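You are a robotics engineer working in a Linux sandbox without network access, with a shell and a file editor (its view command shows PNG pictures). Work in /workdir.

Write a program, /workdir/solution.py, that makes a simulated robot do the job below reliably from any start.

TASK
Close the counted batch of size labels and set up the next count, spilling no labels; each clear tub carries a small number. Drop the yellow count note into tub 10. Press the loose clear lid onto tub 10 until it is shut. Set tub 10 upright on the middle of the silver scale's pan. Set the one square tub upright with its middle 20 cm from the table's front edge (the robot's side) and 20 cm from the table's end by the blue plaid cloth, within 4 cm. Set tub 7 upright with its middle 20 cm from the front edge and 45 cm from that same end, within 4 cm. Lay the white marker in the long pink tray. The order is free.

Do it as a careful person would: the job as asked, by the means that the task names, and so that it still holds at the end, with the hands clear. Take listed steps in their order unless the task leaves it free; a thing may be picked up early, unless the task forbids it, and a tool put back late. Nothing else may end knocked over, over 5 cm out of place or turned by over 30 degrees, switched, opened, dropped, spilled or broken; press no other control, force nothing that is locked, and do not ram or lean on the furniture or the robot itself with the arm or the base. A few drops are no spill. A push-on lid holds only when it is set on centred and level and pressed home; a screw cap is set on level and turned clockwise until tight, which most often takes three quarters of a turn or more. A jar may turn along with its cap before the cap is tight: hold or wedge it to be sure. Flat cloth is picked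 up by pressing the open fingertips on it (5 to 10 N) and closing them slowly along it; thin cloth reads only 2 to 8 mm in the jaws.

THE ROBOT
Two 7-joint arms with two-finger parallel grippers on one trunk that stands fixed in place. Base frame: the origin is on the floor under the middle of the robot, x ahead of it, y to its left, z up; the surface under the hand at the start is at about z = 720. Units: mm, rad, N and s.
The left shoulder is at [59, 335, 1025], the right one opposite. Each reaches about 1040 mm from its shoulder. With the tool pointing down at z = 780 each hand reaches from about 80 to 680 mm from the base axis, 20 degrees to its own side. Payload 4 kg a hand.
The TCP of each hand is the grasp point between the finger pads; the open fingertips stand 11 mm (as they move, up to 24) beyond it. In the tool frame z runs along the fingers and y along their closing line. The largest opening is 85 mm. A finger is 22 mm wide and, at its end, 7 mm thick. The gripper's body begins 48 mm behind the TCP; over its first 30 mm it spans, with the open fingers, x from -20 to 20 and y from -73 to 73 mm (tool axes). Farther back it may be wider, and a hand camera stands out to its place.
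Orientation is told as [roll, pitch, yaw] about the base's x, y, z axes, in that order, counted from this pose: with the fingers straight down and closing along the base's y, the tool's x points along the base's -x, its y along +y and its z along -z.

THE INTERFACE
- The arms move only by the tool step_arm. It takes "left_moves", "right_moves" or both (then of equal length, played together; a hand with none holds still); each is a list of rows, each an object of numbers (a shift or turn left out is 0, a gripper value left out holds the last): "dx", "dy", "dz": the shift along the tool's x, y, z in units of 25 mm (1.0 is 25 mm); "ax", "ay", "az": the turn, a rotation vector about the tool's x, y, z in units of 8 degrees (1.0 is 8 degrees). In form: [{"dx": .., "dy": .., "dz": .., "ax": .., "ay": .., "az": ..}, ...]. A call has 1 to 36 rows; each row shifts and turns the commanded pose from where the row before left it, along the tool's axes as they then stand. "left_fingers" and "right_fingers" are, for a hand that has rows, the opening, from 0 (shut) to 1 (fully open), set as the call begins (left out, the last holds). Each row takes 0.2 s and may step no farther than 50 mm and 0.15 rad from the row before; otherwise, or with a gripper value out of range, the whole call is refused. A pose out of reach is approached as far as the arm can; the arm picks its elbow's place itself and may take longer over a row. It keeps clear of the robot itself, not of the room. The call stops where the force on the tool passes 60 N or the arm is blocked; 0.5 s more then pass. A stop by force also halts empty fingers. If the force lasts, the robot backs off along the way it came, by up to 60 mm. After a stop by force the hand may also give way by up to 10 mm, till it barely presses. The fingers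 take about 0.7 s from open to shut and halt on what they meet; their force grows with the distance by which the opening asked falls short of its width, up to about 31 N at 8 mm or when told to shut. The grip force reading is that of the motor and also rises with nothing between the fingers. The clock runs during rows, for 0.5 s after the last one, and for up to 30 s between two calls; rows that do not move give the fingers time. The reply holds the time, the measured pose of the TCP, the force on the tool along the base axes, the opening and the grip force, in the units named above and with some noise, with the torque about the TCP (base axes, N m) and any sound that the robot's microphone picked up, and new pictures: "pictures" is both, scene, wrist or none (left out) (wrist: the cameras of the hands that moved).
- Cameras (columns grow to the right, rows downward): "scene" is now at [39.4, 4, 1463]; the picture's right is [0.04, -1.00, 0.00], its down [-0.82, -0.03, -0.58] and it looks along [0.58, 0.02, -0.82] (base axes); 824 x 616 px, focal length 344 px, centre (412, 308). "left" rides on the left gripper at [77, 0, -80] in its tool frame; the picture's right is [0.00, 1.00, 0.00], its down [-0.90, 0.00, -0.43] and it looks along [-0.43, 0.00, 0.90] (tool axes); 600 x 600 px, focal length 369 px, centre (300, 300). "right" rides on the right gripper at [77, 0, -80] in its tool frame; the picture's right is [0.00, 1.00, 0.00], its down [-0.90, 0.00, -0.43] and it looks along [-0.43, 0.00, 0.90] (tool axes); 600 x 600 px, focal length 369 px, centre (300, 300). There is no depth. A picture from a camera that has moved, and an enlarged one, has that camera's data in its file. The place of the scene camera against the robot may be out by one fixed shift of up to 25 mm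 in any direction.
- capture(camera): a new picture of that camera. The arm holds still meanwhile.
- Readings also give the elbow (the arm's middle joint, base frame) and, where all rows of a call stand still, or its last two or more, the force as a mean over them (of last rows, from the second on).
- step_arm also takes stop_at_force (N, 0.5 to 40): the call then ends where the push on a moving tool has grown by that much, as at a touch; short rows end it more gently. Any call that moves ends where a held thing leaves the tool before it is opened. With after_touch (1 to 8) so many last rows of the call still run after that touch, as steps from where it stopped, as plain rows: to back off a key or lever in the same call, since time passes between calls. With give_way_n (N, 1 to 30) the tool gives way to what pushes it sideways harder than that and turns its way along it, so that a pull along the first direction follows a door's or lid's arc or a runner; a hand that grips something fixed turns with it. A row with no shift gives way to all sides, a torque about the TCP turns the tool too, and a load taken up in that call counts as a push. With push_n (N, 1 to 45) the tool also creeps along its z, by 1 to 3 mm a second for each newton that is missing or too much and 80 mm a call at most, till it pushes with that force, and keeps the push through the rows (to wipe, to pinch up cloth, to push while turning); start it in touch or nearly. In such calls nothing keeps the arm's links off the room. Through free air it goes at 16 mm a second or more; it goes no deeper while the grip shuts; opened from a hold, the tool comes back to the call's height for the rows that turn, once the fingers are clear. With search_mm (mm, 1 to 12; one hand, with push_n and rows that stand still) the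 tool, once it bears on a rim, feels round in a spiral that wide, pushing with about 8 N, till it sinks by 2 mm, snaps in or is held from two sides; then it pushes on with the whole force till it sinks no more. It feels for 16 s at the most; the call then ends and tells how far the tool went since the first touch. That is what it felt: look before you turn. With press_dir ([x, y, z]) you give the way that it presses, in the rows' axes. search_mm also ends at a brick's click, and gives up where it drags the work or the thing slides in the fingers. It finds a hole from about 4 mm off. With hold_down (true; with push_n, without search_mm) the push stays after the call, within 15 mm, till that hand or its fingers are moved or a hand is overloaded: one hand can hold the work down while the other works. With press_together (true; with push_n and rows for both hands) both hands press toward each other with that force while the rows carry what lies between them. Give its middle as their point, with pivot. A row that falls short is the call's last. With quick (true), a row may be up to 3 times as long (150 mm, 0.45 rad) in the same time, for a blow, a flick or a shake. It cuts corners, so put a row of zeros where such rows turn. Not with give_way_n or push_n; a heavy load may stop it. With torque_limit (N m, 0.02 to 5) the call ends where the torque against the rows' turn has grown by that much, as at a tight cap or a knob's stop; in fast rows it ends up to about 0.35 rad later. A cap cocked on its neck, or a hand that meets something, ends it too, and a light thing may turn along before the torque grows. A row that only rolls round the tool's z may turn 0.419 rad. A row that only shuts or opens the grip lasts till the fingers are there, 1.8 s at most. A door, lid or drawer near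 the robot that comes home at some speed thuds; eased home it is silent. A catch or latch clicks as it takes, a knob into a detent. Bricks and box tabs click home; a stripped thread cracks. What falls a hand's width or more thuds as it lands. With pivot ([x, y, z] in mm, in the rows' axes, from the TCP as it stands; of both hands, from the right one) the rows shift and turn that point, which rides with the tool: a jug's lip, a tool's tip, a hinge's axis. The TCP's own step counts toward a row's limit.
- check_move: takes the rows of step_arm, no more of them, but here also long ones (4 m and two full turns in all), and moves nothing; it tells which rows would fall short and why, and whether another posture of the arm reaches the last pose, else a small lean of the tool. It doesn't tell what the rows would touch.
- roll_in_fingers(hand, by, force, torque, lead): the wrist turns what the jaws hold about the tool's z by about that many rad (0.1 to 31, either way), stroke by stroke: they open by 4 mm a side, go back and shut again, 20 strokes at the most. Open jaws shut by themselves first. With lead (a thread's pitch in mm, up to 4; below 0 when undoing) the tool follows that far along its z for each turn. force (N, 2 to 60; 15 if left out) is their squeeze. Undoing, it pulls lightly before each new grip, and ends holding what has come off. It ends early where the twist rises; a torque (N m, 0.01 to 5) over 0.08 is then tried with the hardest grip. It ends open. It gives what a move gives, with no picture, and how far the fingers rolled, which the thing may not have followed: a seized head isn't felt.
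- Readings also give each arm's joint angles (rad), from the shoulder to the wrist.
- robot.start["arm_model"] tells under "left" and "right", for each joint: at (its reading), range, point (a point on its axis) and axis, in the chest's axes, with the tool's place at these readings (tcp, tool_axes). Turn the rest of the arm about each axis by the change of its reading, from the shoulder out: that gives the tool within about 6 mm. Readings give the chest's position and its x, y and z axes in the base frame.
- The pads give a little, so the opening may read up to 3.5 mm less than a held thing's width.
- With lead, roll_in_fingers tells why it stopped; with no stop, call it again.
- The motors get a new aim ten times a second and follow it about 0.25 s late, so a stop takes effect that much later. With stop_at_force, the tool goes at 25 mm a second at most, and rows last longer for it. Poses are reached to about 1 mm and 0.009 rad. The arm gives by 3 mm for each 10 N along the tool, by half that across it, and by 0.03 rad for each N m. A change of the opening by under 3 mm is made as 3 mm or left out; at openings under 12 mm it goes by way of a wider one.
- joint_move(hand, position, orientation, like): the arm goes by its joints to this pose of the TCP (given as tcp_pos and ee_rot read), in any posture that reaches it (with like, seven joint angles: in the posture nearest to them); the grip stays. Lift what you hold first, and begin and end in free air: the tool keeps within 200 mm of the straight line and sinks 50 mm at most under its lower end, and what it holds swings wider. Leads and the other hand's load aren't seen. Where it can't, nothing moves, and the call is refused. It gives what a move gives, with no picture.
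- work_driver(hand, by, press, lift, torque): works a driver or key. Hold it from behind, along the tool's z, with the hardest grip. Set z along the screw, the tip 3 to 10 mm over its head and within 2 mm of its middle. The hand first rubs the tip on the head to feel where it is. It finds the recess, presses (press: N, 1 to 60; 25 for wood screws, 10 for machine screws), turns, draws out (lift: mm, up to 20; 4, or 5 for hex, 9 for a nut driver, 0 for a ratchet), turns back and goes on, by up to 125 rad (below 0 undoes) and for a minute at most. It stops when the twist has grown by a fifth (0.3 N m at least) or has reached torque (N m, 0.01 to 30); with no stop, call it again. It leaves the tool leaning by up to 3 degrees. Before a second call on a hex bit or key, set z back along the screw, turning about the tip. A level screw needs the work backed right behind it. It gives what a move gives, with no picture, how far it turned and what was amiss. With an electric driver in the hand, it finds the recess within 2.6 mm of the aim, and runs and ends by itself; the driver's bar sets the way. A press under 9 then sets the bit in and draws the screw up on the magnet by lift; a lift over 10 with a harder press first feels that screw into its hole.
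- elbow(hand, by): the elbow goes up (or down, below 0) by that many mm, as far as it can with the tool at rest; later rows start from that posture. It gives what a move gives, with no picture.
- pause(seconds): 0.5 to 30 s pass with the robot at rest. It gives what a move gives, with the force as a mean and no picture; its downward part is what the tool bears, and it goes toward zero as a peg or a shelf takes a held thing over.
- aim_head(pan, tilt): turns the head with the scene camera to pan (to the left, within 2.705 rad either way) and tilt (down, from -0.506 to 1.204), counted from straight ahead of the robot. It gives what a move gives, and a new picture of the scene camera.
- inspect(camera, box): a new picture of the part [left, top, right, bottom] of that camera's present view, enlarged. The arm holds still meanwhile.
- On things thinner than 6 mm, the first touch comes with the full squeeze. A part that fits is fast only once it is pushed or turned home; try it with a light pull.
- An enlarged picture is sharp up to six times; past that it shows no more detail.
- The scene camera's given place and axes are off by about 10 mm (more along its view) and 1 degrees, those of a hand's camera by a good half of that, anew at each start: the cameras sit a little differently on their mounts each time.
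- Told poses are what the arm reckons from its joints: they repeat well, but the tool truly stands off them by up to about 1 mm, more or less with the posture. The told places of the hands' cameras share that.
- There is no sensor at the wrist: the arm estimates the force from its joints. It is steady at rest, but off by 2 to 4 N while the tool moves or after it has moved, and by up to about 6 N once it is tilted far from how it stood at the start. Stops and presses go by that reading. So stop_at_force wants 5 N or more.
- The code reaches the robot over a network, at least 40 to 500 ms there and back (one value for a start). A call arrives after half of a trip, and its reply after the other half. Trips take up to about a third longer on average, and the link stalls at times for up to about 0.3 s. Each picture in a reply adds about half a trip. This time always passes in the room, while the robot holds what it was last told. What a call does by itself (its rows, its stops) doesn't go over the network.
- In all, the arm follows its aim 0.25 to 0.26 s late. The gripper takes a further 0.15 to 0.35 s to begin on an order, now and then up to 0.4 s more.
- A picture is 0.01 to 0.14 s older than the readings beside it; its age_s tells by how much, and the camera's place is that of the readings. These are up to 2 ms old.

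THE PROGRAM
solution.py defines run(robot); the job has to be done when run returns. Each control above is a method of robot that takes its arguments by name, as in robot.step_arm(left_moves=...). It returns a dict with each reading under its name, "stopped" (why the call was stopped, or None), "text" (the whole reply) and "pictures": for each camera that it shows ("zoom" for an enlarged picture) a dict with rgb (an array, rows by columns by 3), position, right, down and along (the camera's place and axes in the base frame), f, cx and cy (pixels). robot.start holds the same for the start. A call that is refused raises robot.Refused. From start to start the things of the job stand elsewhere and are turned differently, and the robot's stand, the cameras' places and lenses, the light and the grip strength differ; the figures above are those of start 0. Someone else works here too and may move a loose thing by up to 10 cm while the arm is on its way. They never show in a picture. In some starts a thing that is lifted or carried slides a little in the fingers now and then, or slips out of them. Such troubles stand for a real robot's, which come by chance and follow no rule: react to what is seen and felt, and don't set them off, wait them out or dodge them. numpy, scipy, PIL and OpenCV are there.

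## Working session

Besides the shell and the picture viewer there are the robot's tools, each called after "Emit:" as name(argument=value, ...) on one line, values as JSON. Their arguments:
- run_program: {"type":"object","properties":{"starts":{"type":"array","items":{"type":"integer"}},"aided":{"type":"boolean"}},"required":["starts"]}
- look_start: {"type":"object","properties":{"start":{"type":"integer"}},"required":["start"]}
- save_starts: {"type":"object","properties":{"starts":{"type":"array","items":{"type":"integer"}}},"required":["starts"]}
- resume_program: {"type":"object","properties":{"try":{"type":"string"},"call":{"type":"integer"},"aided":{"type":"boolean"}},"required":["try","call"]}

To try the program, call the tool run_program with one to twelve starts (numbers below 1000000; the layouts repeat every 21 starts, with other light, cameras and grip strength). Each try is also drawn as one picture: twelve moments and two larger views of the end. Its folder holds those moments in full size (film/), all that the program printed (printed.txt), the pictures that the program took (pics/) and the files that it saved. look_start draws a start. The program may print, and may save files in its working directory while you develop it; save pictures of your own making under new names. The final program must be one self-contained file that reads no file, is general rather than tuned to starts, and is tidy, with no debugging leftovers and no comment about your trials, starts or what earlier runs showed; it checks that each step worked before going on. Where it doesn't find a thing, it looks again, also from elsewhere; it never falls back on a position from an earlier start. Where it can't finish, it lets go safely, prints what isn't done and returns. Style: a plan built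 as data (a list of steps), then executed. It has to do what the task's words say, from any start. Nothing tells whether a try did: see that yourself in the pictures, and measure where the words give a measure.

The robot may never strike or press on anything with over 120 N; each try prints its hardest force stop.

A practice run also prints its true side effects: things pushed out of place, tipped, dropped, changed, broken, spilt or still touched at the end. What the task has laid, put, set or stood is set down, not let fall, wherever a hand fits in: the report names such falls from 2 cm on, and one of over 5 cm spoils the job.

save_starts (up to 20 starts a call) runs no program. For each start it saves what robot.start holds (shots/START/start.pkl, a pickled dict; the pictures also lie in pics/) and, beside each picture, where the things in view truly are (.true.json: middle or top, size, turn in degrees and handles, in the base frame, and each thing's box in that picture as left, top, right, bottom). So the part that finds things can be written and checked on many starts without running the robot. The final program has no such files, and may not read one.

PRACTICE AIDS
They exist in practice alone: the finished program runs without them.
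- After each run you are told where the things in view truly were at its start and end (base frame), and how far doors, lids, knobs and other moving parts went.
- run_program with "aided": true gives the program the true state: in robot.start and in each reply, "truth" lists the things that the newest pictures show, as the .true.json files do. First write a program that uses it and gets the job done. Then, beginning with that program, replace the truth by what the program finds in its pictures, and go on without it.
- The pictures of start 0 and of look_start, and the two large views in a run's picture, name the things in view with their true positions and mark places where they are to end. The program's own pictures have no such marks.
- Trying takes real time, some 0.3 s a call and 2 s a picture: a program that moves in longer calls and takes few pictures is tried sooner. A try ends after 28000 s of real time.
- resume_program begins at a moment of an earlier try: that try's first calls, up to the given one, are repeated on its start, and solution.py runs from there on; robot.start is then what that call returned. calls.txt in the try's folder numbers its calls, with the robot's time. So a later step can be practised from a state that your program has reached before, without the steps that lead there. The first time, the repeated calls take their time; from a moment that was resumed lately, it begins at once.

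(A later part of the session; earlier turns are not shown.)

Emit:
run_program(starts=[6302,6304,6305,6308,6313,6314])

```text
start 6302: the program ran to its end; ended at 483 s after 254 calls; force stops 0; side effects: none; picture: runs/060_start6302/film.png
truly, at the start (base frame, mm): count note middle [540.0, 260.0, 721.0], its own corners [[511.0, 273.0, 722.0], [526.0, 232.0, 722.0], [569.0, 247.0, 720.0], [554.0, 288.0, 720.0]], 100% lying open; number 10 tub middle [502.0, 44.0, 749.0], turned 12.0 degrees; kitchen scale pan top [488.0, -300.0, 738.0], turned -90.0 degrees; marker pen middle [734.0, 8.0, 727.0], turned -37.0 degrees; pen tray top [616.0, -240.0, 724.0], turned -90.0 degrees; number 7 tub middle [828.0, -84.0, 742.0], turned -101.0 degrees; square number 8 tub middle [750.0, 206.0, 756.0], turned -90.0 degrees; kitchen scale middle [470.0, -300.0, 729.0], turned -90.0 degrees; tub lid middle [500.0, -120.0, 723.0], turned -90.0 degrees; long pink tray middle [616.0, -240.0, 725.0], turned -90.0 degrees; kitchen scale tare button middle [384.0, -355.0, 739.0], slid to -0.0 (shut 0.0, open 2.0); count slip middle [616.0, -58.0, 724.0], its own corners [[604.0, -50.0, 725.0], [610.0, -71.0, 725.0], [627.0, -67.0, 725.0], [622.0, -45.0, 725.0]], 100% lying open; xxxl size label middle [692.0, 182.0, 728.0], its own corners [[698.0, 194.0, 730.0], [686.0, 193.0, 725.0], [685.0, 170.0, 726.0], [698.0, 170.0, 733.0]], 100% lying open; xxxl size label middle [698.0, 174.0, 729.0], its own corners [[694.0, 187.0, 727.0], [707.0, 185.0, 731.0], [703.0, 161.0, 731.0], [690.0, 163.0, 728.0]], 100% lying open; xxxl size label middle [699.0, 176.0, 728.0], its own corners [[709.0, 167.0, 730.0], [712.0, 181.0, 730.0], [690.0, 185.0, 725.0],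 [687.0, 172.0, 725.0]], 100% lying open; xxxl size label middle [700.0, 214.0, 729.0], its own corners [[709.0, 224.0, 730.0], [695.0, 227.0, 729.0], [691.0, 203.0, 728.0], [704.0, 201.0, 730.0]], 100% lying open
truly, at the end (base frame, mm): count note middle [497.0, -358.0, 761.0], its own corners [[476.0, -371.0, 780.0], [520.0, -370.0, 781.0], [519.0, -345.0, 742.0], [475.0, -346.0, 742.0]], 66% lying open; number 10 tub middle [487.0, -300.0, 767.0], turned 1.0 degrees; kitchen scale pan top [488.0, -300.0, 738.0], turned -90.0 degrees; marker pen middle [617.0, -241.0, 731.0], turned 0.0 degrees; pen tray top [616.0, -240.0, 724.0], turned -90.0 degrees; number 7 tub middle [530.0, 49.0, 742.0], turned -101.0 degrees; square number 8 tub middle [531.0, 299.0, 756.0], turned -90.0 degrees; tub lid middle [487.0, -300.0, 795.0], turned 180.0 degrees; kitchen scale tare button middle [384.0, -355.0, 739.0], slid to -0.0 (shut 0.0, open 2.0); xxxl size label middle [495.0, 349.0, 728.0], its own corners [[484.0, 358.0, 727.0], [481.0, 345.0, 728.0], [505.0, 340.0, 729.0], [508.0, 354.0, 728.0]], 100% lying open; xxxl size label middle [512.0, 354.0, 729.0], its own corners [[500.0, 360.0, 729.0], [500.0, 346.0, 730.0], [524.0, 348.0, 728.0], [523.0, 361.0, 727.0]], 100% lying open; xxxl size label middle [478.0, 336.0, 726.0], its own corners [[483.0, 349.0, 725.0], [469.0, 347.0, 725.0], [473.0, 323.0, 727.0], [487.0, 325.0, 728.0]], 100% lying open; xxxl size label middle [485.0, 330.0, 730.0], its own corners [[488.0, 317.0, 731.0], [498.0, 326.0, 732.0], [481.0, 343.0, 728.0], [471.0, 333.0, 728.0]], 100% lying open; xxxl size label middle [508.0, 340.0, 730.0], its own corners [[521.0, 339.0, 729.0], [514.0, 327.0, 729.0], [494.0, 341.0, 731.0], [502.0, 352.0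, 732.0]], 100% lying open; xxxl size label middle [500.0, 341.0, 726.0], its own corners [[488.0, 348.0, 726.0], [487.0, 334.0, 726.0], [511.0, 334.0, 726.0], [512.0, 348.0, 726.0]], 100% lying open; xxxl size label middle [496.0, 301.0, 750.0], its own corners [[482.0, 298.0, 751.0], [492.0, 288.0, 752.0], [509.0, 304.0, 748.0], [500.0, 314.0, 749.0]], 100% lying open
truly, parts that move: kitchen scale tare button slides from 0 (shut) to 2 (open) mm: -0 at the start, -0 to -0 on the way, -0 at the end
[254] All steps are done.
calls 254 cpu 29

start 6304: the program ran to its end; ended at 580 s after 322 calls; force stops 0; side effects: none; picture: runs/060_start6304/film.png
truly, at the start (base frame, mm): count note middle [540.0, 210.0, 721.0], its own corners [[511.0, 223.0, 722.0], [526.0, 182.0, 722.0], [569.0, 197.0, 720.0], [554.0, 238.0, 720.0]], 100% lying open; number 10 tub middle [564.0, 5.0, 749.0], turned 91.0 degrees; kitchen scale pan top [488.0, -350.0, 738.0], turned -90.0 degrees; marker pen middle [734.0, -42.0, 727.0], turned -37.0 degrees; pen tray top [625.0, -285.0, 724.0], turned -90.0 degrees; number 7 tub middle [828.0, -134.0, 742.0], turned -101.0 degrees; square number 8 tub middle [750.0, 156.0, 756.0], turned -90.0 degrees; tub lid middle [500.0, -170.0, 723.0], turned -90.0 degrees; kitchen scale middle [470.0, -350.0, 729.0], turned -90.0 degrees; count slip middle [626.0, -103.0, 724.0], its own corners [[615.0, -95.0, 725.0], [620.0, -116.0, 725.0], [638.0, -112.0, 725.0], [633.0, -90.0, 725.0]], 100% lying open; kitchen scale tare button middle [384.0, -405.0, 739.0], slid to -0.0 (shut 0.0, open 2.0); xxxl size label middle [692.0, 132.0, 728.0], its own corners [[698.0, 144.0, 730.0], [686.0, 143.0, 725.0], [685.0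, 120.0, 726.0], [698.0, 120.0, 733.0]], 100% lying open; long pink tray middle [625.0, -285.0, 725.0], turned -90.0 degrees; xxxl size label middle [700.0, 164.0, 729.0], its own corners [[709.0, 174.0, 730.0], [695.0, 177.0, 729.0], [691.0, 153.0, 728.0], [704.0, 151.0, 730.0]], 100% lying open; xxxl size label middle [698.0, 124.0, 729.0], its own corners [[694.0, 137.0, 727.0], [707.0, 135.0, 731.0], [703.0, 111.0, 731.0], [690.0, 113.0, 728.0]], 100% lying open; xxxl size label middle [697.0, 193.0, 727.0], its own corners [[703.0, 206.0, 725.0], [689.0, 204.0, 725.0], [692.0, 180.0, 727.0], [706.0, 182.0, 728.0]], 100% lying open
truly, at the end (base frame, mm): count note middle [432.0, -369.0, 765.0], its own corners [[445.0, -351.0, 742.0], [424.0, -389.0, 742.0], [417.0, -386.0, 787.0], [438.0, -347.0, 787.0]], 30% lying open; number 10 tub middle [489.0, -352.0, 767.0], turned 89.0 degrees; kitchen scale pan top [488.0, -350.0, 738.0], turned -90.0 degrees; marker pen middle [627.0, -286.0, 731.0], turned 1.0 degrees; pen tray top [625.0, -285.0, 724.0], turned -90.0 degrees; number 7 tub middle [531.0, -1.0, 742.0], turned -101.0 degrees; square number 8 tub middle [533.0, 250.0, 756.0], turned -90.0 degrees; tub lid middle [489.0, -352.0, 795.0], turned -90.0 degrees; kitchen scale tare button middle [384.0, -405.0, 739.0], slid to -0.0 (shut 0.0, open 2.0); kitchen scale middle [470.0, -350.0, 729.0], turned -90.0 degrees; xxxl size label middle [497.0, 299.0, 728.0], its own corners [[487.0, 308.0, 727.0], [484.0, 294.0, 728.0], [508.0, 290.0, 729.0], [510.0, 304.0, 728.0]], 100% lying open; xxxl size label middle [515.0, 304.0, 729.0], its own corners [[503.0, 310.0, 730.0], [503.0, 296.0, 730.0], [527.0, 298.0, 728.0], [526.0, 311.0, 727.0]], 100% lying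 open; xxxl size label middle [481.0, 286.0, 727.0], its own corners [[486.0, 299.0, 725.0], [472.0, 296.0, 725.0], [476.0, 273.0, 727.0], [490.0, 275.0, 728.0]], 100% lying open; xxxl size label middle [510.0, 290.0, 730.0], its own corners [[524.0, 289.0, 730.0], [516.0, 277.0, 729.0], [496.0, 291.0, 731.0], [504.0, 302.0, 732.0]], 100% lying open; xxxl size label middle [487.0, 280.0, 730.0], its own corners [[491.0, 266.0, 731.0], [501.0, 277.0, 732.0], [484.0, 293.0, 728.0], [474.0, 283.0, 728.0]], 100% lying open; xxxl size label middle [502.0, 291.0, 726.0], its own corners [[490.0, 298.0, 726.0], [490.0, 284.0, 726.0], [514.0, 284.0, 726.0], [514.0, 298.0, 726.0]], 100% lying open
truly, parts that move: kitchen scale tare button slides from 0 (shut) to 2 (open) mm: -0 at the start, -0 to -0 on the way, -0 at the end
[192] press the lid onto tub 10: the lid lies off the tub's rim
[322] All steps are done.
calls 322 cpu 30

start 6305: the program ran to its end; ended at 551 s after 254 calls; force stops 0; side effects: none; picture: runs/060_start6305/film.png
truly, at the start (base frame, mm): count note middle [540.0, 210.0, 721.0], its own corners [[511.0, 223.0, 722.0], [526.0, 182.0, 722.0], [569.0, 197.0, 720.0], [554.0, 238.0, 720.0]], 100% lying open; number 10 tub middle [495.0, -28.0, 749.0], turned -91.0 degrees; kitchen scale pan top [488.0, -350.0, 738.0], turned -90.0 degrees; marker pen middle [734.0, -42.0, 727.0], turned -37.0 degrees; pen tray top [625.0, -285.0, 724.0], turned -90.0 degrees; number 7 tub middle [828.0, -134.0, 742.0], turned -101.0 degrees; square number 8 tub middle [750.0, 156.0, 756.0], turned -90.0 degrees; kitchen scale middle [470.0, -350.0, 729.0], turned -90.0 degrees; long pink tray middle [625.0, -285.0, 725.0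], turned -90.0 degrees; kitchen scale tare button middle [384.0, -405.0, 739.0], slid to -0.0 (shut 0.0, open 2.0); tub lid middle [500.0, -170.0, 723.0], turned -90.0 degrees; filled mailing bag middle [720.0, -463.0, 765.0]; count slip middle [626.0, -103.0, 724.0], its own corners [[615.0, -95.0, 725.0], [620.0, -116.0, 725.0], [638.0, -112.0, 725.0], [633.0, -90.0, 725.0]], 100% lying open; tape tag middle [683.0, -90.0, 721.0], turned -72.0 degrees; sack of cloth offcuts middle [821.0, -424.0, 770.0], turned -90.0 degrees; xxxl size label middle [692.0, 132.0, 728.0], its own corners [[698.0, 144.0, 730.0], [686.0, 143.0, 725.0], [685.0, 120.0, 726.0], [698.0, 120.0, 733.0]], 100% lying open
truly, at the end (base frame, mm): count note middle [497.0, -350.0, 759.0], its own corners [[471.0, -331.0, 760.0], [514.0, -324.0, 755.0], [522.0, -369.0, 757.0], [479.0, -376.0, 761.0]], 100% lying open; number 10 tub middle [489.0, -351.0, 767.0], turned -90.0 degrees; kitchen scale pan top [488.0, -350.0, 738.0], turned -90.0 degrees; marker pen middle [627.0, -289.0, 731.0], turned 0.0 degrees; pen tray top [625.0, -285.0, 724.0], turned -90.0 degrees; number 7 tub middle [529.0, -2.0, 742.0], turned -101.0 degrees; square number 8 tub middle [532.0, 250.0, 756.0], turned -90.0 degrees; tub lid middle [489.0, -351.0, 795.0], turned -90.0 degrees; kitchen scale tare button middle [384.0, -405.0, 739.0], slid to -0.0 (shut 0.0, open 2.0); kitchen scale middle [470.0, -350.0, 729.0], turned -90.0 degrees; xxxl size label middle [495.0, 300.0, 728.0], its own corners [[485.0, 309.0, 726.0], [482.0, 295.0, 728.0], [506.0, 291.0, 729.0], [509.0, 304.0, 728.0]], 100% lying open; xxxl size label middle [513.0, 305.0, 729.0], its own corners [[500.0, 311.0, 729.0], [502.0, 297.0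, 730.0], [526.0, 300.0, 728.0], [524.0, 313.0, 727.0]], 100% lying open; xxxl size label middle [479.0, 287.0, 726.0], its own corners [[484.0, 300.0, 725.0], [470.0, 298.0, 725.0], [474.0, 274.0, 727.0], [488.0, 276.0, 728.0]], 100% lying open; xxxl size label middle [510.0, 291.0, 730.0], its own corners [[523.0, 289.0, 730.0], [515.0, 278.0, 729.0], [496.0, 292.0, 731.0], [504.0, 303.0, 732.0]], 100% lying open; xxxl size label middle [486.0, 281.0, 730.0], its own corners [[489.0, 267.0, 731.0], [499.0, 277.0, 732.0], [483.0, 294.0, 728.0], [473.0, 284.0, 728.0]], 100% lying open; xxxl size label middle [531.0, 301.0, 730.0], its own corners [[542.0, 310.0, 728.0], [528.0, 314.0, 726.0], [521.0, 291.0, 731.0], [535.0, 288.0, 733.0]], 100% lying open
truly, parts that move: kitchen scale tare button slides from 0 (shut) to 2 (open) mm: -0 at the start, -0 to -0 on the way, -0 at the end
[254] All steps are done.
calls 254 cpu 29

start 6308: the program ran to its end; ended at 614 s after 294 calls; force stops 0; side effects: none; picture: runs/060_start6308/film.png
truly, at the start (base frame, mm): count note middle [590.0, 310.0, 721.0], its own corners [[561.0, 323.0, 722.0], [576.0, 281.0, 722.0], [619.0, 297.0, 720.0], [604.0, 338.0, 720.0]], 100% lying open; number 10 tub middle [487.0, 70.0, 749.0], turned 99.0 degrees; kitchen scale pan top [538.0, -250.0, 738.0], turned -90.0 degrees; marker pen middle [784.0, 58.0, 727.0], turned -37.0 degrees; pen tray top [675.0, -185.0, 724.0], turned -90.0 degrees; number 7 tub middle [878.0, -34.0, 742.0], turned -101.0 degrees; square number 8 tub middle [800.0, 256.0, 756.0], turned -90.0 degrees; kitchen scale middle [520.0, -250.0, 729.0], turned -90.0 degrees; kitchen scale tare button middle [434.0, -305.0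, 739.0], slid to -0.0 (shut 0.0, open 2.0); tub lid middle [550.0, -70.0, 723.0], turned -90.0 degrees; xxxl size label middle [742.0, 232.0, 728.0], its own corners [[749.0, 244.0, 730.0], [736.0, 243.0, 725.0], [735.0, 220.0, 726.0], [748.0, 220.0, 733.0]], 100% lying open; xxxl size label middle [748.0, 224.0, 729.0], its own corners [[744.0, 237.0, 727.0], [757.0, 235.0, 731.0], [753.0, 211.0, 731.0], [740.0, 213.0, 728.0]], 100% lying open; xxxl size label middle [750.0, 264.0, 729.0], its own corners [[759.0, 274.0, 730.0], [745.0, 277.0, 729.0], [741.0, 253.0, 728.0], [754.0, 251.0, 730.0]], 100% lying open; xxl size label middle [751.0, 248.0, 727.0], its own corners [[753.0, 234.0, 726.0], [740.0, 240.0, 725.0], [749.0, 262.0, 728.0], [762.0, 256.0, 728.0]], 100% lying open; xxxl size label middle [757.0, 258.0, 731.0], its own corners [[749.0, 247.0, 732.0], [743.0, 259.0, 732.0], [765.0, 269.0, 730.0], [771.0, 256.0, 730.0]], 100% lying open; xxxl size label middle [756.0, 215.0, 727.0], its own corners [[765.0, 225.0, 728.0], [752.0, 228.0, 726.0], [747.0, 205.0, 726.0], [760.0, 202.0, 727.0]], 100% lying open
truly, at the end (base frame, mm): count note middle [588.0, -233.0, 759.0], its own corners [[596.0, -209.0, 777.0], [567.0, -214.0, 745.0], [579.0, -258.0, 742.0], [607.0, -252.0, 776.0]], 77% lying open; number 10 tub middle [537.0, -253.0, 767.0], turned 91.0 degrees; kitchen scale pan top [538.0, -250.0, 738.0], turned -90.0 degrees; marker pen middle [676.0, -186.0, 731.0], turned 0.0 degrees; pen tray top [675.0, -185.0, 724.0], turned -90.0 degrees; number 7 tub middle [579.0, 100.0, 742.0], turned -101.0 degrees; square number 8 tub middle [581.0, 348.0, 756.0], turned -91.0 degrees; xxxl size label middle [529.0, 386.0, 727.0], its own corners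 [[534.0, 398.0, 725.0], [520.0, 396.0, 725.0], [524.0, 373.0, 727.0], [537.0, 375.0, 728.0]], 100% lying open; xxxl size label middle [545.0, 398.0, 728.0], its own corners [[535.0, 408.0, 727.0], [532.0, 394.0, 728.0], [555.0, 389.0, 729.0], [558.0, 403.0, 728.0]], 100% lying open; xxxl size label middle [535.0, 379.0, 730.0], its own corners [[539.0, 366.0, 731.0], [548.0, 376.0, 732.0], [532.0, 393.0, 728.0], [522.0, 383.0, 728.0]], 100% lying open; xxxl size label middle [532.0, 375.0, 726.0], its own corners [[543.0, 367.0, 726.0], [530.0, 361.0, 728.0], [520.0, 383.0, 725.0], [533.0, 389.0, 726.0]], 100% lying open; kitchen scale tare button middle [434.0, -305.0, 739.0], slid to -0.0 (shut 0.0, open 2.0); xxxl size label middle [563.0, 403.0, 729.0], its own corners [[551.0, 409.0, 729.0], [551.0, 395.0, 730.0], [575.0, 396.0, 728.0], [575.0, 410.0, 727.0]], 100% lying open; xxxl size label middle [558.0, 389.0, 730.0], its own corners [[572.0, 388.0, 730.0], [564.0, 377.0, 729.0], [544.0, 391.0, 731.0], [553.0, 402.0, 732.0]], 100% lying open; xxxl size label middle [550.0, 390.0, 726.0], its own corners [[538.0, 398.0, 726.0], [538.0, 384.0, 726.0], [561.0, 383.0, 726.0], [562.0, 397.0, 726.0]], 100% lying open; xxxl size label middle [544.0, 376.0, 729.0], its own corners [[553.0, 366.0, 729.0], [558.0, 379.0, 730.0], [535.0, 387.0, 728.0], [531.0, 373.0, 729.0]], 100% lying open
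truly, parts that move: kitchen scale tare button slides from 0 (shut) to 2 (open) mm: -0 at the start, -0 to -0 on the way, -0 at the end
[294] All steps are done.
calls 294 cpu 33

start 6313: the program ran to its end; ended at 505 s after 266 calls; force stops 0; side effects: none; picture: runs/060_start6313/film.png
truly, at the start (base frame, mm): count note middle [540.0, 210.0, 721.0], its own corners [[511.0, 223.0, 722.0], [526.0, 182.0, 722.0], [569.0, 197.0, 720.0], [554.0, 238.0, 720.0]], 100% lying open; number 10 tub middle [505.0, -27.0, 749.0], turned 98.0 degrees; kitchen scale pan top [488.0, -350.0, 738.0], turned -90.0 degrees; marker pen middle [734.0, -42.0, 727.0], turned -37.0 degrees; pen tray top [625.0, -285.0, 724.0], turned -90.0 degrees; number 7 tub middle [828.0, -134.0, 742.0], turned -101.0 degrees; square number 8 tub middle [750.0, 156.0, 756.0], turned -90.0 degrees; xxxl size label middle [692.0, 132.0, 728.0], its own corners [[698.0, 144.0, 730.0], [686.0, 143.0, 725.0], [685.0, 120.0, 726.0], [698.0, 120.0, 733.0]], 100% lying open; xxxl size label middle [700.0, 164.0, 729.0], its own corners [[709.0, 174.0, 730.0], [695.0, 177.0, 729.0], [691.0, 153.0, 728.0], [704.0, 151.0, 730.0]], 100% lying open; xxxl size label middle [698.0, 124.0, 729.0], its own corners [[694.0, 137.0, 727.0], [707.0, 135.0, 731.0], [703.0, 111.0, 731.0], [690.0, 113.0, 728.0]], 100% lying open; xxxl size label middle [697.0, 193.0, 727.0], its own corners [[703.0, 206.0, 725.0], [689.0, 204.0, 725.0], [692.0, 180.0, 727.0], [706.0, 182.0, 728.0]], 100% lying open; xxxl size label middle [707.0, 158.0, 731.0], its own corners [[699.0, 147.0, 732.0], [693.0, 159.0, 732.0], [715.0, 169.0, 730.0], [721.0, 156.0, 730.0]], 100% lying open; xxl size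 label middle [701.0, 148.0, 727.0], its own corners [[703.0, 134.0, 726.0], [690.0, 140.0, 725.0], [699.0, 162.0, 728.0], [712.0, 156.0, 728.0]], 100% lying open; xxxl size label middle [705.0, 186.0, 730.0], its own corners [[709.0, 172.0, 731.0], [718.0, 182.0, 733.0], [702.0, 199.0, 728.0], [692.0, 189.0, 728.0]], 100% lying open; xxxl size label middle [699.0, 126.0, 728.0], its own corners [[709.0, 117.0, 730.0], [712.0, 131.0, 730.0], [690.0, 135.0, 725.0], [687.0, 122.0, 725.0]], 100% lying open; xxxl size label middle [700.0, 182.0, 726.0], its own corners [[712.0, 174.0, 726.0], [699.0, 169.0, 728.0], [689.0, 190.0, 725.0], [702.0, 196.0, 726.0]], 100% lying open
truly, at the end (base frame, mm): count note middle [531.0, -328.0, 768.0], its own corners [[557.0, -347.0, 771.0], [518.0, -345.0, 791.0], [506.0, -310.0, 764.0], [544.0, -312.0, 744.0]], 76% lying open; number 10 tub middle [488.0, -352.0, 767.0], turned 91.0 degrees; kitchen scale pan top [488.0, -350.0, 738.0], turned -90.0 degrees; marker pen middle [626.0, -287.0, 731.0], turned 1.0 degrees; pen tray top [625.0, -285.0, 724.0], turned -90.0 degrees; number 7 tub middle [531.0, 0.0, 742.0], turned -101.0 degrees; square number 8 tub middle [531.0, 249.0, 756.0], turned -90.0 degrees; tub lid middle [488.0, -352.0, 795.0], turned -90.0 degrees; kitchen scale tare button middle [384.0, -405.0, 739.0], slid to -0.0 (shut 0.0, open 2.0); kitchen scale middle [470.0, -350.0, 729.0], turned -90.0 degrees; xxxl size label middle [496.0, 298.0, 728.0], its own corners [[485.0, 307.0, 726.0], [482.0, 293.0, 728.0], [506.0, 289.0, 729.0], [509.0, 302.0, 728.0]], 100% lying open; xxxl size label middle [513.0, 303.0, 729.0], its own corners [[500.0, 309.0, 729.0], [501.0, 295.0, 730.0], [525.0, 297.0, 728.0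], [524.0, 311.0, 727.0]], 100% lying open; xxxl size label middle [479.0, 285.0, 727.0], its own corners [[484.0, 298.0, 725.0], [470.0, 295.0, 726.0], [474.0, 272.0, 727.0], [488.0, 274.0, 728.0]], 100% lying open; xxxl size label middle [509.0, 288.0, 730.0], its own corners [[522.0, 288.0, 730.0], [515.0, 276.0, 729.0], [495.0, 289.0, 731.0], [502.0, 301.0, 732.0]], 100% lying open; xxxl size label middle [500.0, 290.0, 726.0], its own corners [[488.0, 297.0, 726.0], [488.0, 283.0, 726.0], [512.0, 283.0, 726.0], [512.0, 297.0, 726.0]], 100% lying open; xxxl size label middle [486.0, 279.0, 730.0], its own corners [[489.0, 265.0, 731.0], [499.0, 275.0, 732.0], [483.0, 292.0, 728.0], [473.0, 282.0, 728.0]], 100% lying open
truly, parts that move: kitchen scale tare button slides from 0 (shut) to 2 (open) mm: -0 at the start, -0 to -0 on the way, -0 at the end
[266] All steps are done.
calls 266 cpu 29

start 6314: the program ran to its end; ended at 458 s after 254 calls; force stops 0; side effects: none; picture: runs/060_start6314/film.png
truly, at the start (base frame, mm): count note middle [540.0, 260.0, 721.0], its own corners [[511.0, 273.0, 722.0], [526.0, 232.0, 722.0], [569.0, 247.0, 720.0], [554.0, 288.0, 720.0]], 100% lying open; number 10 tub middle [472.0, 47.0, 749.0], turned -92.0 degrees; kitchen scale pan top [488.0, -300.0, 738.0], turned -90.0 degrees; marker pen middle [734.0, 8.0, 727.0], turned -37.0 degrees; pen tray top [626.0, -235.0, 724.0], turned -90.0 degrees; number 7 tub middle [828.0, -84.0, 742.0], turned -101.0 degrees; square number 8 tub middle [749.0, 207.0, 756.0], turned -90.0 degrees; kitchen scale middle [470.0, -300.0, 729.0], turned -90.0 degrees; tub lid middle [500.0, -120.0, 723.0], turned -90.0 degrees; kitchen scale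 tare button middle [384.0, -355.0, 739.0], slid to -0.0 (shut 0.0, open 2.0); long pink tray middle [626.0, -235.0, 725.0], turned -90.0 degrees; count slip middle [627.0, -53.0, 724.0], its own corners [[615.0, -45.0, 725.0], [620.0, -66.0, 725.0], [638.0, -61.0, 725.0], [633.0, -40.0, 725.0]], 100% lying open; filled mailing bag middle [720.0, -413.0, 765.0]; xxxl size label middle [697.0, 243.0, 727.0], its own corners [[703.0, 256.0, 725.0], [689.0, 254.0, 725.0], [692.0, 230.0, 727.0], [706.0, 232.0, 728.0]], 100% lying open; xxxl size label middle [700.0, 214.0, 729.0], its own corners [[709.0, 224.0, 730.0], [695.0, 227.0, 729.0], [691.0, 203.0, 728.0], [704.0, 201.0, 730.0]], 100% lying open; xxxl size label middle [705.0, 236.0, 730.0], its own corners [[709.0, 222.0, 731.0], [718.0, 232.0, 733.0], [702.0, 249.0, 728.0], [692.0, 239.0, 728.0]], 100% lying open
truly, at the end (base frame, mm): count note middle [537.0, -284.0, 772.0], its own corners [[554.0, -310.0, 765.0], [520.0, -302.0, 791.0], [519.0, -258.0, 779.0], [554.0, -266.0, 752.0]], 86% lying open; number 10 tub middle [487.0, -302.0, 767.0], turned -91.0 degrees; kitchen scale pan top [488.0, -300.0, 738.0], turned -90.0 degrees; marker pen middle [626.0, -236.0, 731.0], turned 0.0 degrees; pen tray top [626.0, -235.0, 724.0], turned -90.0 degrees; number 7 tub middle [530.0, 49.0, 742.0], turned -101.0 degrees; square number 8 tub middle [532.0, 300.0, 756.0], turned -90.0 degrees; tub lid middle [487.0, -302.0, 795.0], turned -90.0 degrees; kitchen scale tare button middle [384.0, -355.0, 739.0], slid to -0.0 (shut 0.0, open 2.0); xxxl size label middle [496.0, 350.0, 728.0], its own corners [[486.0, 359.0, 727.0], [483.0, 345.0, 728.0], [507.0, 341.0, 729.0], [509.0, 354.0, 728.0]], 100% lying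 open; xxxl size label middle [514.0, 355.0, 729.0], its own corners [[501.0, 361.0, 729.0], [502.0, 347.0, 730.0], [526.0, 348.0, 728.0], [525.0, 362.0, 727.0]], 100% lying open; xxxl size label middle [500.0, 345.0, 727.0], its own corners [[513.0, 339.0, 728.0], [501.0, 332.0, 727.0], [488.0, 352.0, 726.0], [500.0, 359.0, 726.0]], 100% lying open; xxxl size label middle [480.0, 337.0, 727.0], its own corners [[485.0, 350.0, 725.0], [471.0, 347.0, 725.0], [475.0, 324.0, 727.0], [489.0, 326.0, 728.0]], 100% lying open; xxxl size label middle [487.0, 331.0, 730.0], its own corners [[490.0, 317.0, 731.0], [500.0, 327.0, 732.0], [483.0, 344.0, 728.0], [473.0, 334.0, 728.0]], 100% lying open; xxxl size label middle [510.0, 341.0, 730.0], its own corners [[524.0, 340.0, 730.0], [516.0, 328.0, 729.0], [496.0, 342.0, 731.0], [504.0, 353.0, 732.0]], 100% lying open; xxxl size label middle [501.0, 342.0, 726.0], its own corners [[489.0, 349.0, 726.0], [489.0, 335.0, 726.0], [513.0, 335.0, 726.0], [513.0, 349.0, 726.0]], 100% lying open
truly, parts that move: kitchen scale tare button slides from 0 (shut) to 2 (open) mm: -0 at the start, -0 to -0 on the way, -0 at the end
[254] All steps are done.
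calls 254 cpu 29
```

```bash
cd /workdir && ls dev && cat dev/build.sh && cat dev/lg.sh && dev/lg.sh 060_start6304 170 215
```

```text
base.py
build.sh
c1.py
c2.py
c3.py
c4.py
c5.py
c6.py
cands.pkl
cands2.pkl
debug.py
dims.py
e.py
e1.py
e2.py
e3.py
e4.py
e5.py
e6.py
e7.py
ed.py
k1.py
kin.py
lg.sh
lib.py
mk.sh
mont.py
mounts.pkl
p1_motion.py
p2_vision.py
p3_hand.py
p4_world.py
p5_job.py
q1.py
q10.py
q11.py
q12.py
q13.py
q14.py
q15.py
q16.py
q17.py
q18.py
q19.py
q2.py
q20.py
q21.py
q22.py
q23.py
q3.py
q4.py
q5.py
q6.py
q7.py
q8.py
q9.py
show.py
shut.pkl
sm.py
t1.py
t2.py
v1.py
v2.py
v3.py
x1.py
x2.py
xa.py
xb.py
xd.sh
xdata.py
xdrop.py
xf.sh
xfast.py
xlib.py
xp.sh
xr.sh
xs.py
xt.py
#!/bin/sh
# build.sh [extra files...]: parts + extras -> solution.py
cd /workdir; cat dev/p[0-9]_*.py "$@" > solution.py; python3 -m pyflakes solution.py 2>/dev/null | head; python3 -c "import ast;ast.parse(open('solution.py').read())"; wc -l solution.py
#!/usr/bin/env python3
# lg.sh run from to [f]: compact log, best fit of each thing a call; f = only fits/prints
import sys,re
run,a,b=sys.argv[1],int(sys.argv[2]),int(sys.argv[3]); only=len(sys.argv)>4
L=[l.rstrip('\n') for l in open(f'/workdir/runs/{run}/log.txt') if l.startswith('[') and a<=int(l[1:l.index(']')])<=b]
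best={}
for l in L:
    m=re.match(r'\[(\d+)\] +fit ([^\[]+)\[.* s ([\d.]+) v',l)
    if m and float(m[3])>best.get((m[1],m[2]),(-1,))[0]: best[m[1],m[2]]=(float(m[3]),l)
keep={v[1] for v in best.values()}
for l in L:
    if ' fit ' in l:
        if l not in keep: continue
        keep.discard(l)
    elif only and not re.search('PRINT|=====|number|heard|left the tool',l): continue
    l=re.sub(r' t\d+ ',' ',l).replace('step_ ','').replace(' tilt 0.0','')
    l=re.sub(r"\{'\w+_fingers': ([\d.]+)\}",r'f\1',l); l=re.sub(r"\{'stop_at_force': (\d+)\}",r's\1',l)
    l=re.sub(r'\["stopped in row (\d+) \([a-z ]+\): the force on the tool changed.*',r'TOUCH\1',l); l=re.sub(r"\['stopped in row (\d+) \([a-z ]+\): the held thing left.*",r'LEFT\1',l)
    l=re.sub(r'tilt (0|None|90) *$','',l); l=re.sub(r' +',' ',l).replace('[ ','[').replace(' ]',']').replace('.]',']').replace('-0. ','0 ').replace('. ',' ')
    if not re.search(r'TOUCH|push|LEFT| s\d',l): l=re.sub(r' F \[.*?\]','',l)
    print(l[:150])
[170] fit the lid [499.8 -170 724] yaw 0.0 s 1.00 v 0.87 
[171] r 3 [500.7 -219.9 780.8] [0 0 -180] w 25.6 
[172] r 3 s8 [499.7 -221 751] [0 0 -180] w 25.6 F [-0.4, 2.5, 3.8] 
[173] r 5 s5 [500.3 -219 745.3] [0 0 -180] w 25.6 F [0.0, 1.4, 3.3] TOUCH5
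[174] r 1 [500.1 -220.5 745.3] [0 0 -180] w 25.6 
[175] r 1 f0.0 [500.1 -219.7 746.1] [0 0 -180] w 12.0 
[176] r 1 [500.1 -219.7 746] [0 0 -180] w 12.0 
[177] r 11 [500.3 -221.3 826.2] [0 0 -180] w 12.0 
[178] r 11 [569.9 -33.4 825.1] [0 0 -178] w 12.0 
[179] r 3 [592.1 -54.1 846.6] [0 0 -179] w 12.0 
[180] fit tub 10 [566 17.2 776.5] yaw 1.8 s 1.00 v 0.55 
[180] fit the lid [590.6 -6.9 825.3] yaw 2.5 s 1.00 v 0.33 
[181] r 7 [566.5 -30 808.8] [0 0 -179] w 12.0 
[182] r 1 [567.6 -30.2 811.5] [0 0 -180] w 12.0 
[183] r 1 [567.4 -30.1 810.5] [-1 0 -179] w 12.0 
[184] r 1 [565.8 -29.9 810.2] [0 0 -179] w 12.0 
[185] r 4 s5 [568 -29.9 801.3] [0 0 -180] w 12.0 F [0.3, 1.9, 1.9] 
[186] r 1 f0.28 [568 -29.9 801.3] [0 0 -180] w 24.0 
[187] r 1 [568 -29.9 801.3] [0 0 -180] w 24.0 
[188] r 4 [567.8 -30.4 831.8] [0 0 -180] w 24.0 
[189] r 3 [566.8 -30.2 900] [0 0 -180] w 24.0 
[190] joint r 0 [512.5 17.2 912.2] [0 15 180] w 24.0 
[191] r 1 f1.0 [512.2 17.5 911.8] [0 15 180] w 84.8 
[192] fit the lid [569 22.8 779] yaw -0.5 s 1.00 v 1.00 
[192] PRINT press the lid onto tub 10: the lid lies off the tub's rim
[193] r 1 [515.2 22.6 911.7] [0 15 180] w 84.8 
[194] fit the lid [568.9 22.9 779] yaw -0.6 s 1.00 v 1.00 
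[195] joint r 0 [399.8 -519.8 1040.1] [0 0 -90] w 84.8 
[196] joint l 0 [569.6 72.6 909.7] [0 0 179] w 85.2 
[197] l 1 f0.31 [569.6 72.7 909.9] [0 0 179] w 25.9 
[198] fit the lid [569 23.1 779] yaw -0.4 s 1.00 v 0.88 
[199] l 3 [569.5 73 834.1] [0 0 180] w 25.9 
[200] l 3 s8 [568.6 73.3 806.6] [0 0 180] w 25.9 F [0.6, 1.0, 0.3] 
[201] l 6 s5 [570.1 72.4 798.9] [0 0 -180] w 25.9 F [-1.1, 1.5, 1.6] TOUCH6
[202] l 1 [568.9 73.3 798.9] [0 0 -180] w 25.9 
[203] l 1 f0.0 [569.9 72.7 799.6] [0 0 -180] w 12.0 
[204] l 1 [569.9 72.7 799.6] [0 0 -180] w 12.0 
[205] l 4 [568.9 73.4 824.6] [0 0 -180] w 12.0 
[206] l 1 [563.7 67.2 825.2] [0 0 -178] w 12.0 
[207] l 3 [585.6 90.4 843.4] [0 0 -178] w 12.0 
[208] fit tub 10 [569.1 27.4 776.5] yaw -0.8 s 1.00 v 0.59 
[208] fit the lid [586.1 44 823.3] yaw 0.8 tilt 0.3 s 1.00 v 0.37 
[209] l 1 [592.8 98.6 844.3] [1 0 -180] w 12.0 
[210] fit tub 10 [569.9 28 776.5] yaw -0.9 s 0.95 v 0.56 
[210] fit the lid [591.8 52.7 824.8] yaw -1.4 tilt 0.5 s 1.00 v 0.37 
[211] l 6 [570 74.3 807.9] [0 0 -180] w 12.0 
[212] l 1 [570.9 74 808.7] [0 0 -179] w 12.0 
[213] l 4 s5 [570.8 73.3 800.8] [0 0 -180] w 12.0 F [-0.2, 1.1, 0.3] 
[214] l 1 f0.28 [570.7 73.3 800.8] [0 0 -180] w 24.0 
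[215] l 1 [570.7 73.3 800.8] [0 0 -180] w 24.0 
```

```bash
cd /workdir && wc -l dev/p*.py && cat dev/p1*.py
```

```text
  202 dev/p1_motion.py
  429 dev/p2_vision.py
  190 dev/p3_hand.py
  254 dev/p4_world.py
  497 dev/p5_job.py
 1572 total
"""Closes the counted batch of size labels in tub 10 and sets up the next count.

The hand cameras survey the table, which also calibrates them, and things are found by their
outlines. The job is the list PLAN at the end of this file: each of its steps has a check that
looks whether its aim holds, and an act that is repeated until it does. Units: mm, degrees, N.
"""
import math
from dataclasses import dataclass, replace
from functools import cache
from itertools import combinations, product

import cv2
import numpy as np
from scipy.optimize import least_squares
from scipy.spatial.distance import cdist
from scipy.spatial.transform import Rotation

X, Y, Z = np.eye(3)
TABLE_Z = 720.0
WORK_MIDDLE, WORK_REACH = np.array([620.0, 0.0, TABLE_Z]), (360, 600)
TRAVEL_Z = 900.0            # the TCP crosses the table at this height or above
TIP = 24.3                  # nearly shut fingertips stand this far beyond the TCP
OPEN = 85.0
FINGERS_DOWN = np.diag([-1.0, 1.0, -1.0])


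class Trouble(Exception):
    """A step did not go as meant; the text says what was seen or felt."""


class Blocked(Trouble):
    """A trouble that trying again at once would not mend."""


# ---------------------------------------------------------------- geometry

def turn(axis, degrees):
    return cv2.Rodrigues(np.asarray(axis, float) * math.radians(degrees))[0]


def rotvec(matrix):
    return Rotation.from_matrix(matrix).as_rotvec()


def heading(degrees):
    return turn(Z, degrees) @ X


def bearing(vector):
    return math.degrees(math.atan2(vector[1], vector[0]))


def wrap(degrees, period=360.0):
    return (degrees + period / 2) % period - period / 2


def norm(vector):
    return float(np.linalg.norm(vector))


def at_height(point, z):
    return np.array([point[0], point[1], z], float)


def down(yaw):
    """Tool axes with the fingers straight down and the camera looking along yaw."""
    return turn(Z, yaw) @ FINGERS_DOWN


@dataclass
class Pose:
    p: np.ndarray
    R: np.ndarray

    def __matmul__(self, other):
        return Pose(self.p + self.R @ other.p, self.R @ other.R)

    def inverse(self):
        return Pose(-self.R.T @ self.p, self.R.T)

    def apply(self, points):
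        return np.asarray(points, float) @ self.R.T + self.p

    def shifted(self, by):
        return Pose(self.p + by, self.R)

    def backed(self, mm):
        return self.shifted(-mm * self.R[:, 2])

    def toward(self, other, part):
        swing = Rotation.from_rotvec(part * rotvec(self.R.T @ other.R)).as_matrix()
        return Pose(self.p + part * (other.p - self.p), self.R @ swing)

    def gap(self, other):
        """Distance in mm and angle in degrees to another pose."""
        return norm(other.p - self.p), math.degrees(norm(rotvec(self.R.T @ other.R)))

    @property
    def yaw(self):
        return bearing(self.R[:, 0])

    @property
    def facing(self):
        """For a tool: the way that its camera looks."""
        return bearing(-self.R[:, 0])

    @property
    def tilt(self):
        return math.degrees(math.acos(min(1.0, abs(self.R[2, 2]))))


def level(point, yaw):
    return Pose(np.asarray(point, float), turn(Z, yaw))


def tips_at(point, axes):
    """The tool pose that has its fingertips at this point."""
    return Pose(np.asarray(point, float) - TIP * axes[:, 2], axes)


# ---------------------------------------------------------------- the arms

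class Kinematics:
    """The arm as robot.start describes it, to choose postures and grips within reach."""

    EASY = np.array([0.0, 0.8, -0.7, 1.6, 0.6, 1.0, 0.0])

    def __init__(self, start, side):
        model = start["arm_model"][side]
        chest = Pose(np.array(start["chest position"]), np.array(start["chest axes"]).T)
        self.zero = np.array(model["at"])
        self.low, self.high = np.array(model["range"]).T
        self.points = chest.apply(model["point"])
        self.axes = np.array(model["axis"]) @ chest.R.T
        self.axes /= np.linalg.norm(self.axes, axis=1, keepdims=True)
        self.tool = chest @ Pose(np.array(model["tcp"]), np.array(model["tool_axes"]).T)

    def forward(self, joints):
        frame, points, axes = Pose(np.zeros(3), np.eye(3)), [], []
        for point, axis, angle in zip(self.points, self.axes, joints - self.zero):
            points.append(frame.apply(point))
            axes.append(frame.R @ axis)
            spin = cv2.Rodrigues(axis * angle)[0]
            frame = frame @ Pose(point - spin @ point, spin)
        return frame @ self.tool, np.array(points), np.array(axes)

    def solve(self, goal, joints, rounds, ease=0.0):
        """Joint angles for the pose, or None; ease draws the elbow toward an easy posture."""
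        joints = np.array(joints, float)
        for k in range(rounds):
            tool, points, axes = self.forward(joints)
            error = np.r_[(goal.p - tool.p) / 300, rotvec(goal.R @ tool.R.T)]
            easing = ease if k < rounds - 5 else 0.0
            if norm(error) < 3e-3 and not easing:
                return joints
            jacobian = np.vstack([np.cross(axes, tool.p - points).T / 300, axes.T])
            inverse = jacobian.T @ np.linalg.inv(jacobian @ jacobian.T + 3e-4 * np.eye(6))
            pull = easing * (self.EASY - joints) * [0, 0.5, 1, 0, 0.2, 0, 0]
            step = inverse @ error + (np.eye(7) - inverse @ jacobian) @ pull
            joints += step * min(1.0, 0.4 / max(abs(step).max(), 1e-9))
        return None

    def posture(self, goal):
        """The elbow-up posture for a pose, or None."""
        seed = self.EASY.copy()
        tool, _, axes = self.forward(seed)
        seed[6] = math.radians(wrap(goal.yaw - tool.yaw)) * np.sign(axes[6, 2])
        joints = self.solve(goal, seed, 24, ease=0.7)
        if joints is not None:
            joints[6] = wrap(joints[6], 2 * math.pi)
        return joints

    def margin(self, route):
        """The least room (rad) that any joint keeps along the route; -1 if out of reach."""
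        joints = self.posture(route[0])
        least = 1.0
        for a, b in zip(route, route[1:] or route):
            mm, degrees = a.gap(b)
            count = math.ceil(max(mm / 60, degrees / 20, 1))
            for k in range(count + 1):
                if joints is not None:
                    joints = self.solve(a.toward(b, k / count), joints, 10)
                if joints is None:
                    return -1.0
                room = np.minimum(joints - self.low, self.high - joints)
                least = min(least, room.min(), joints[3] - 0.35)
        return least


class Link:
    """The robot's controls, with the newest readings and all sounds kept."""

    def __init__(self, robot):
        self.robot = robot
        self.readings = dict(robot.start)
        self.heard = ""

    def __call__(self, control, **arguments):
        reply = getattr(self.robot, control)(**arguments)
        self.readings.update(reply)
        self.heard += "".join(line for line in reply["text"].splitlines() if "heard" in line)
        return reply
```

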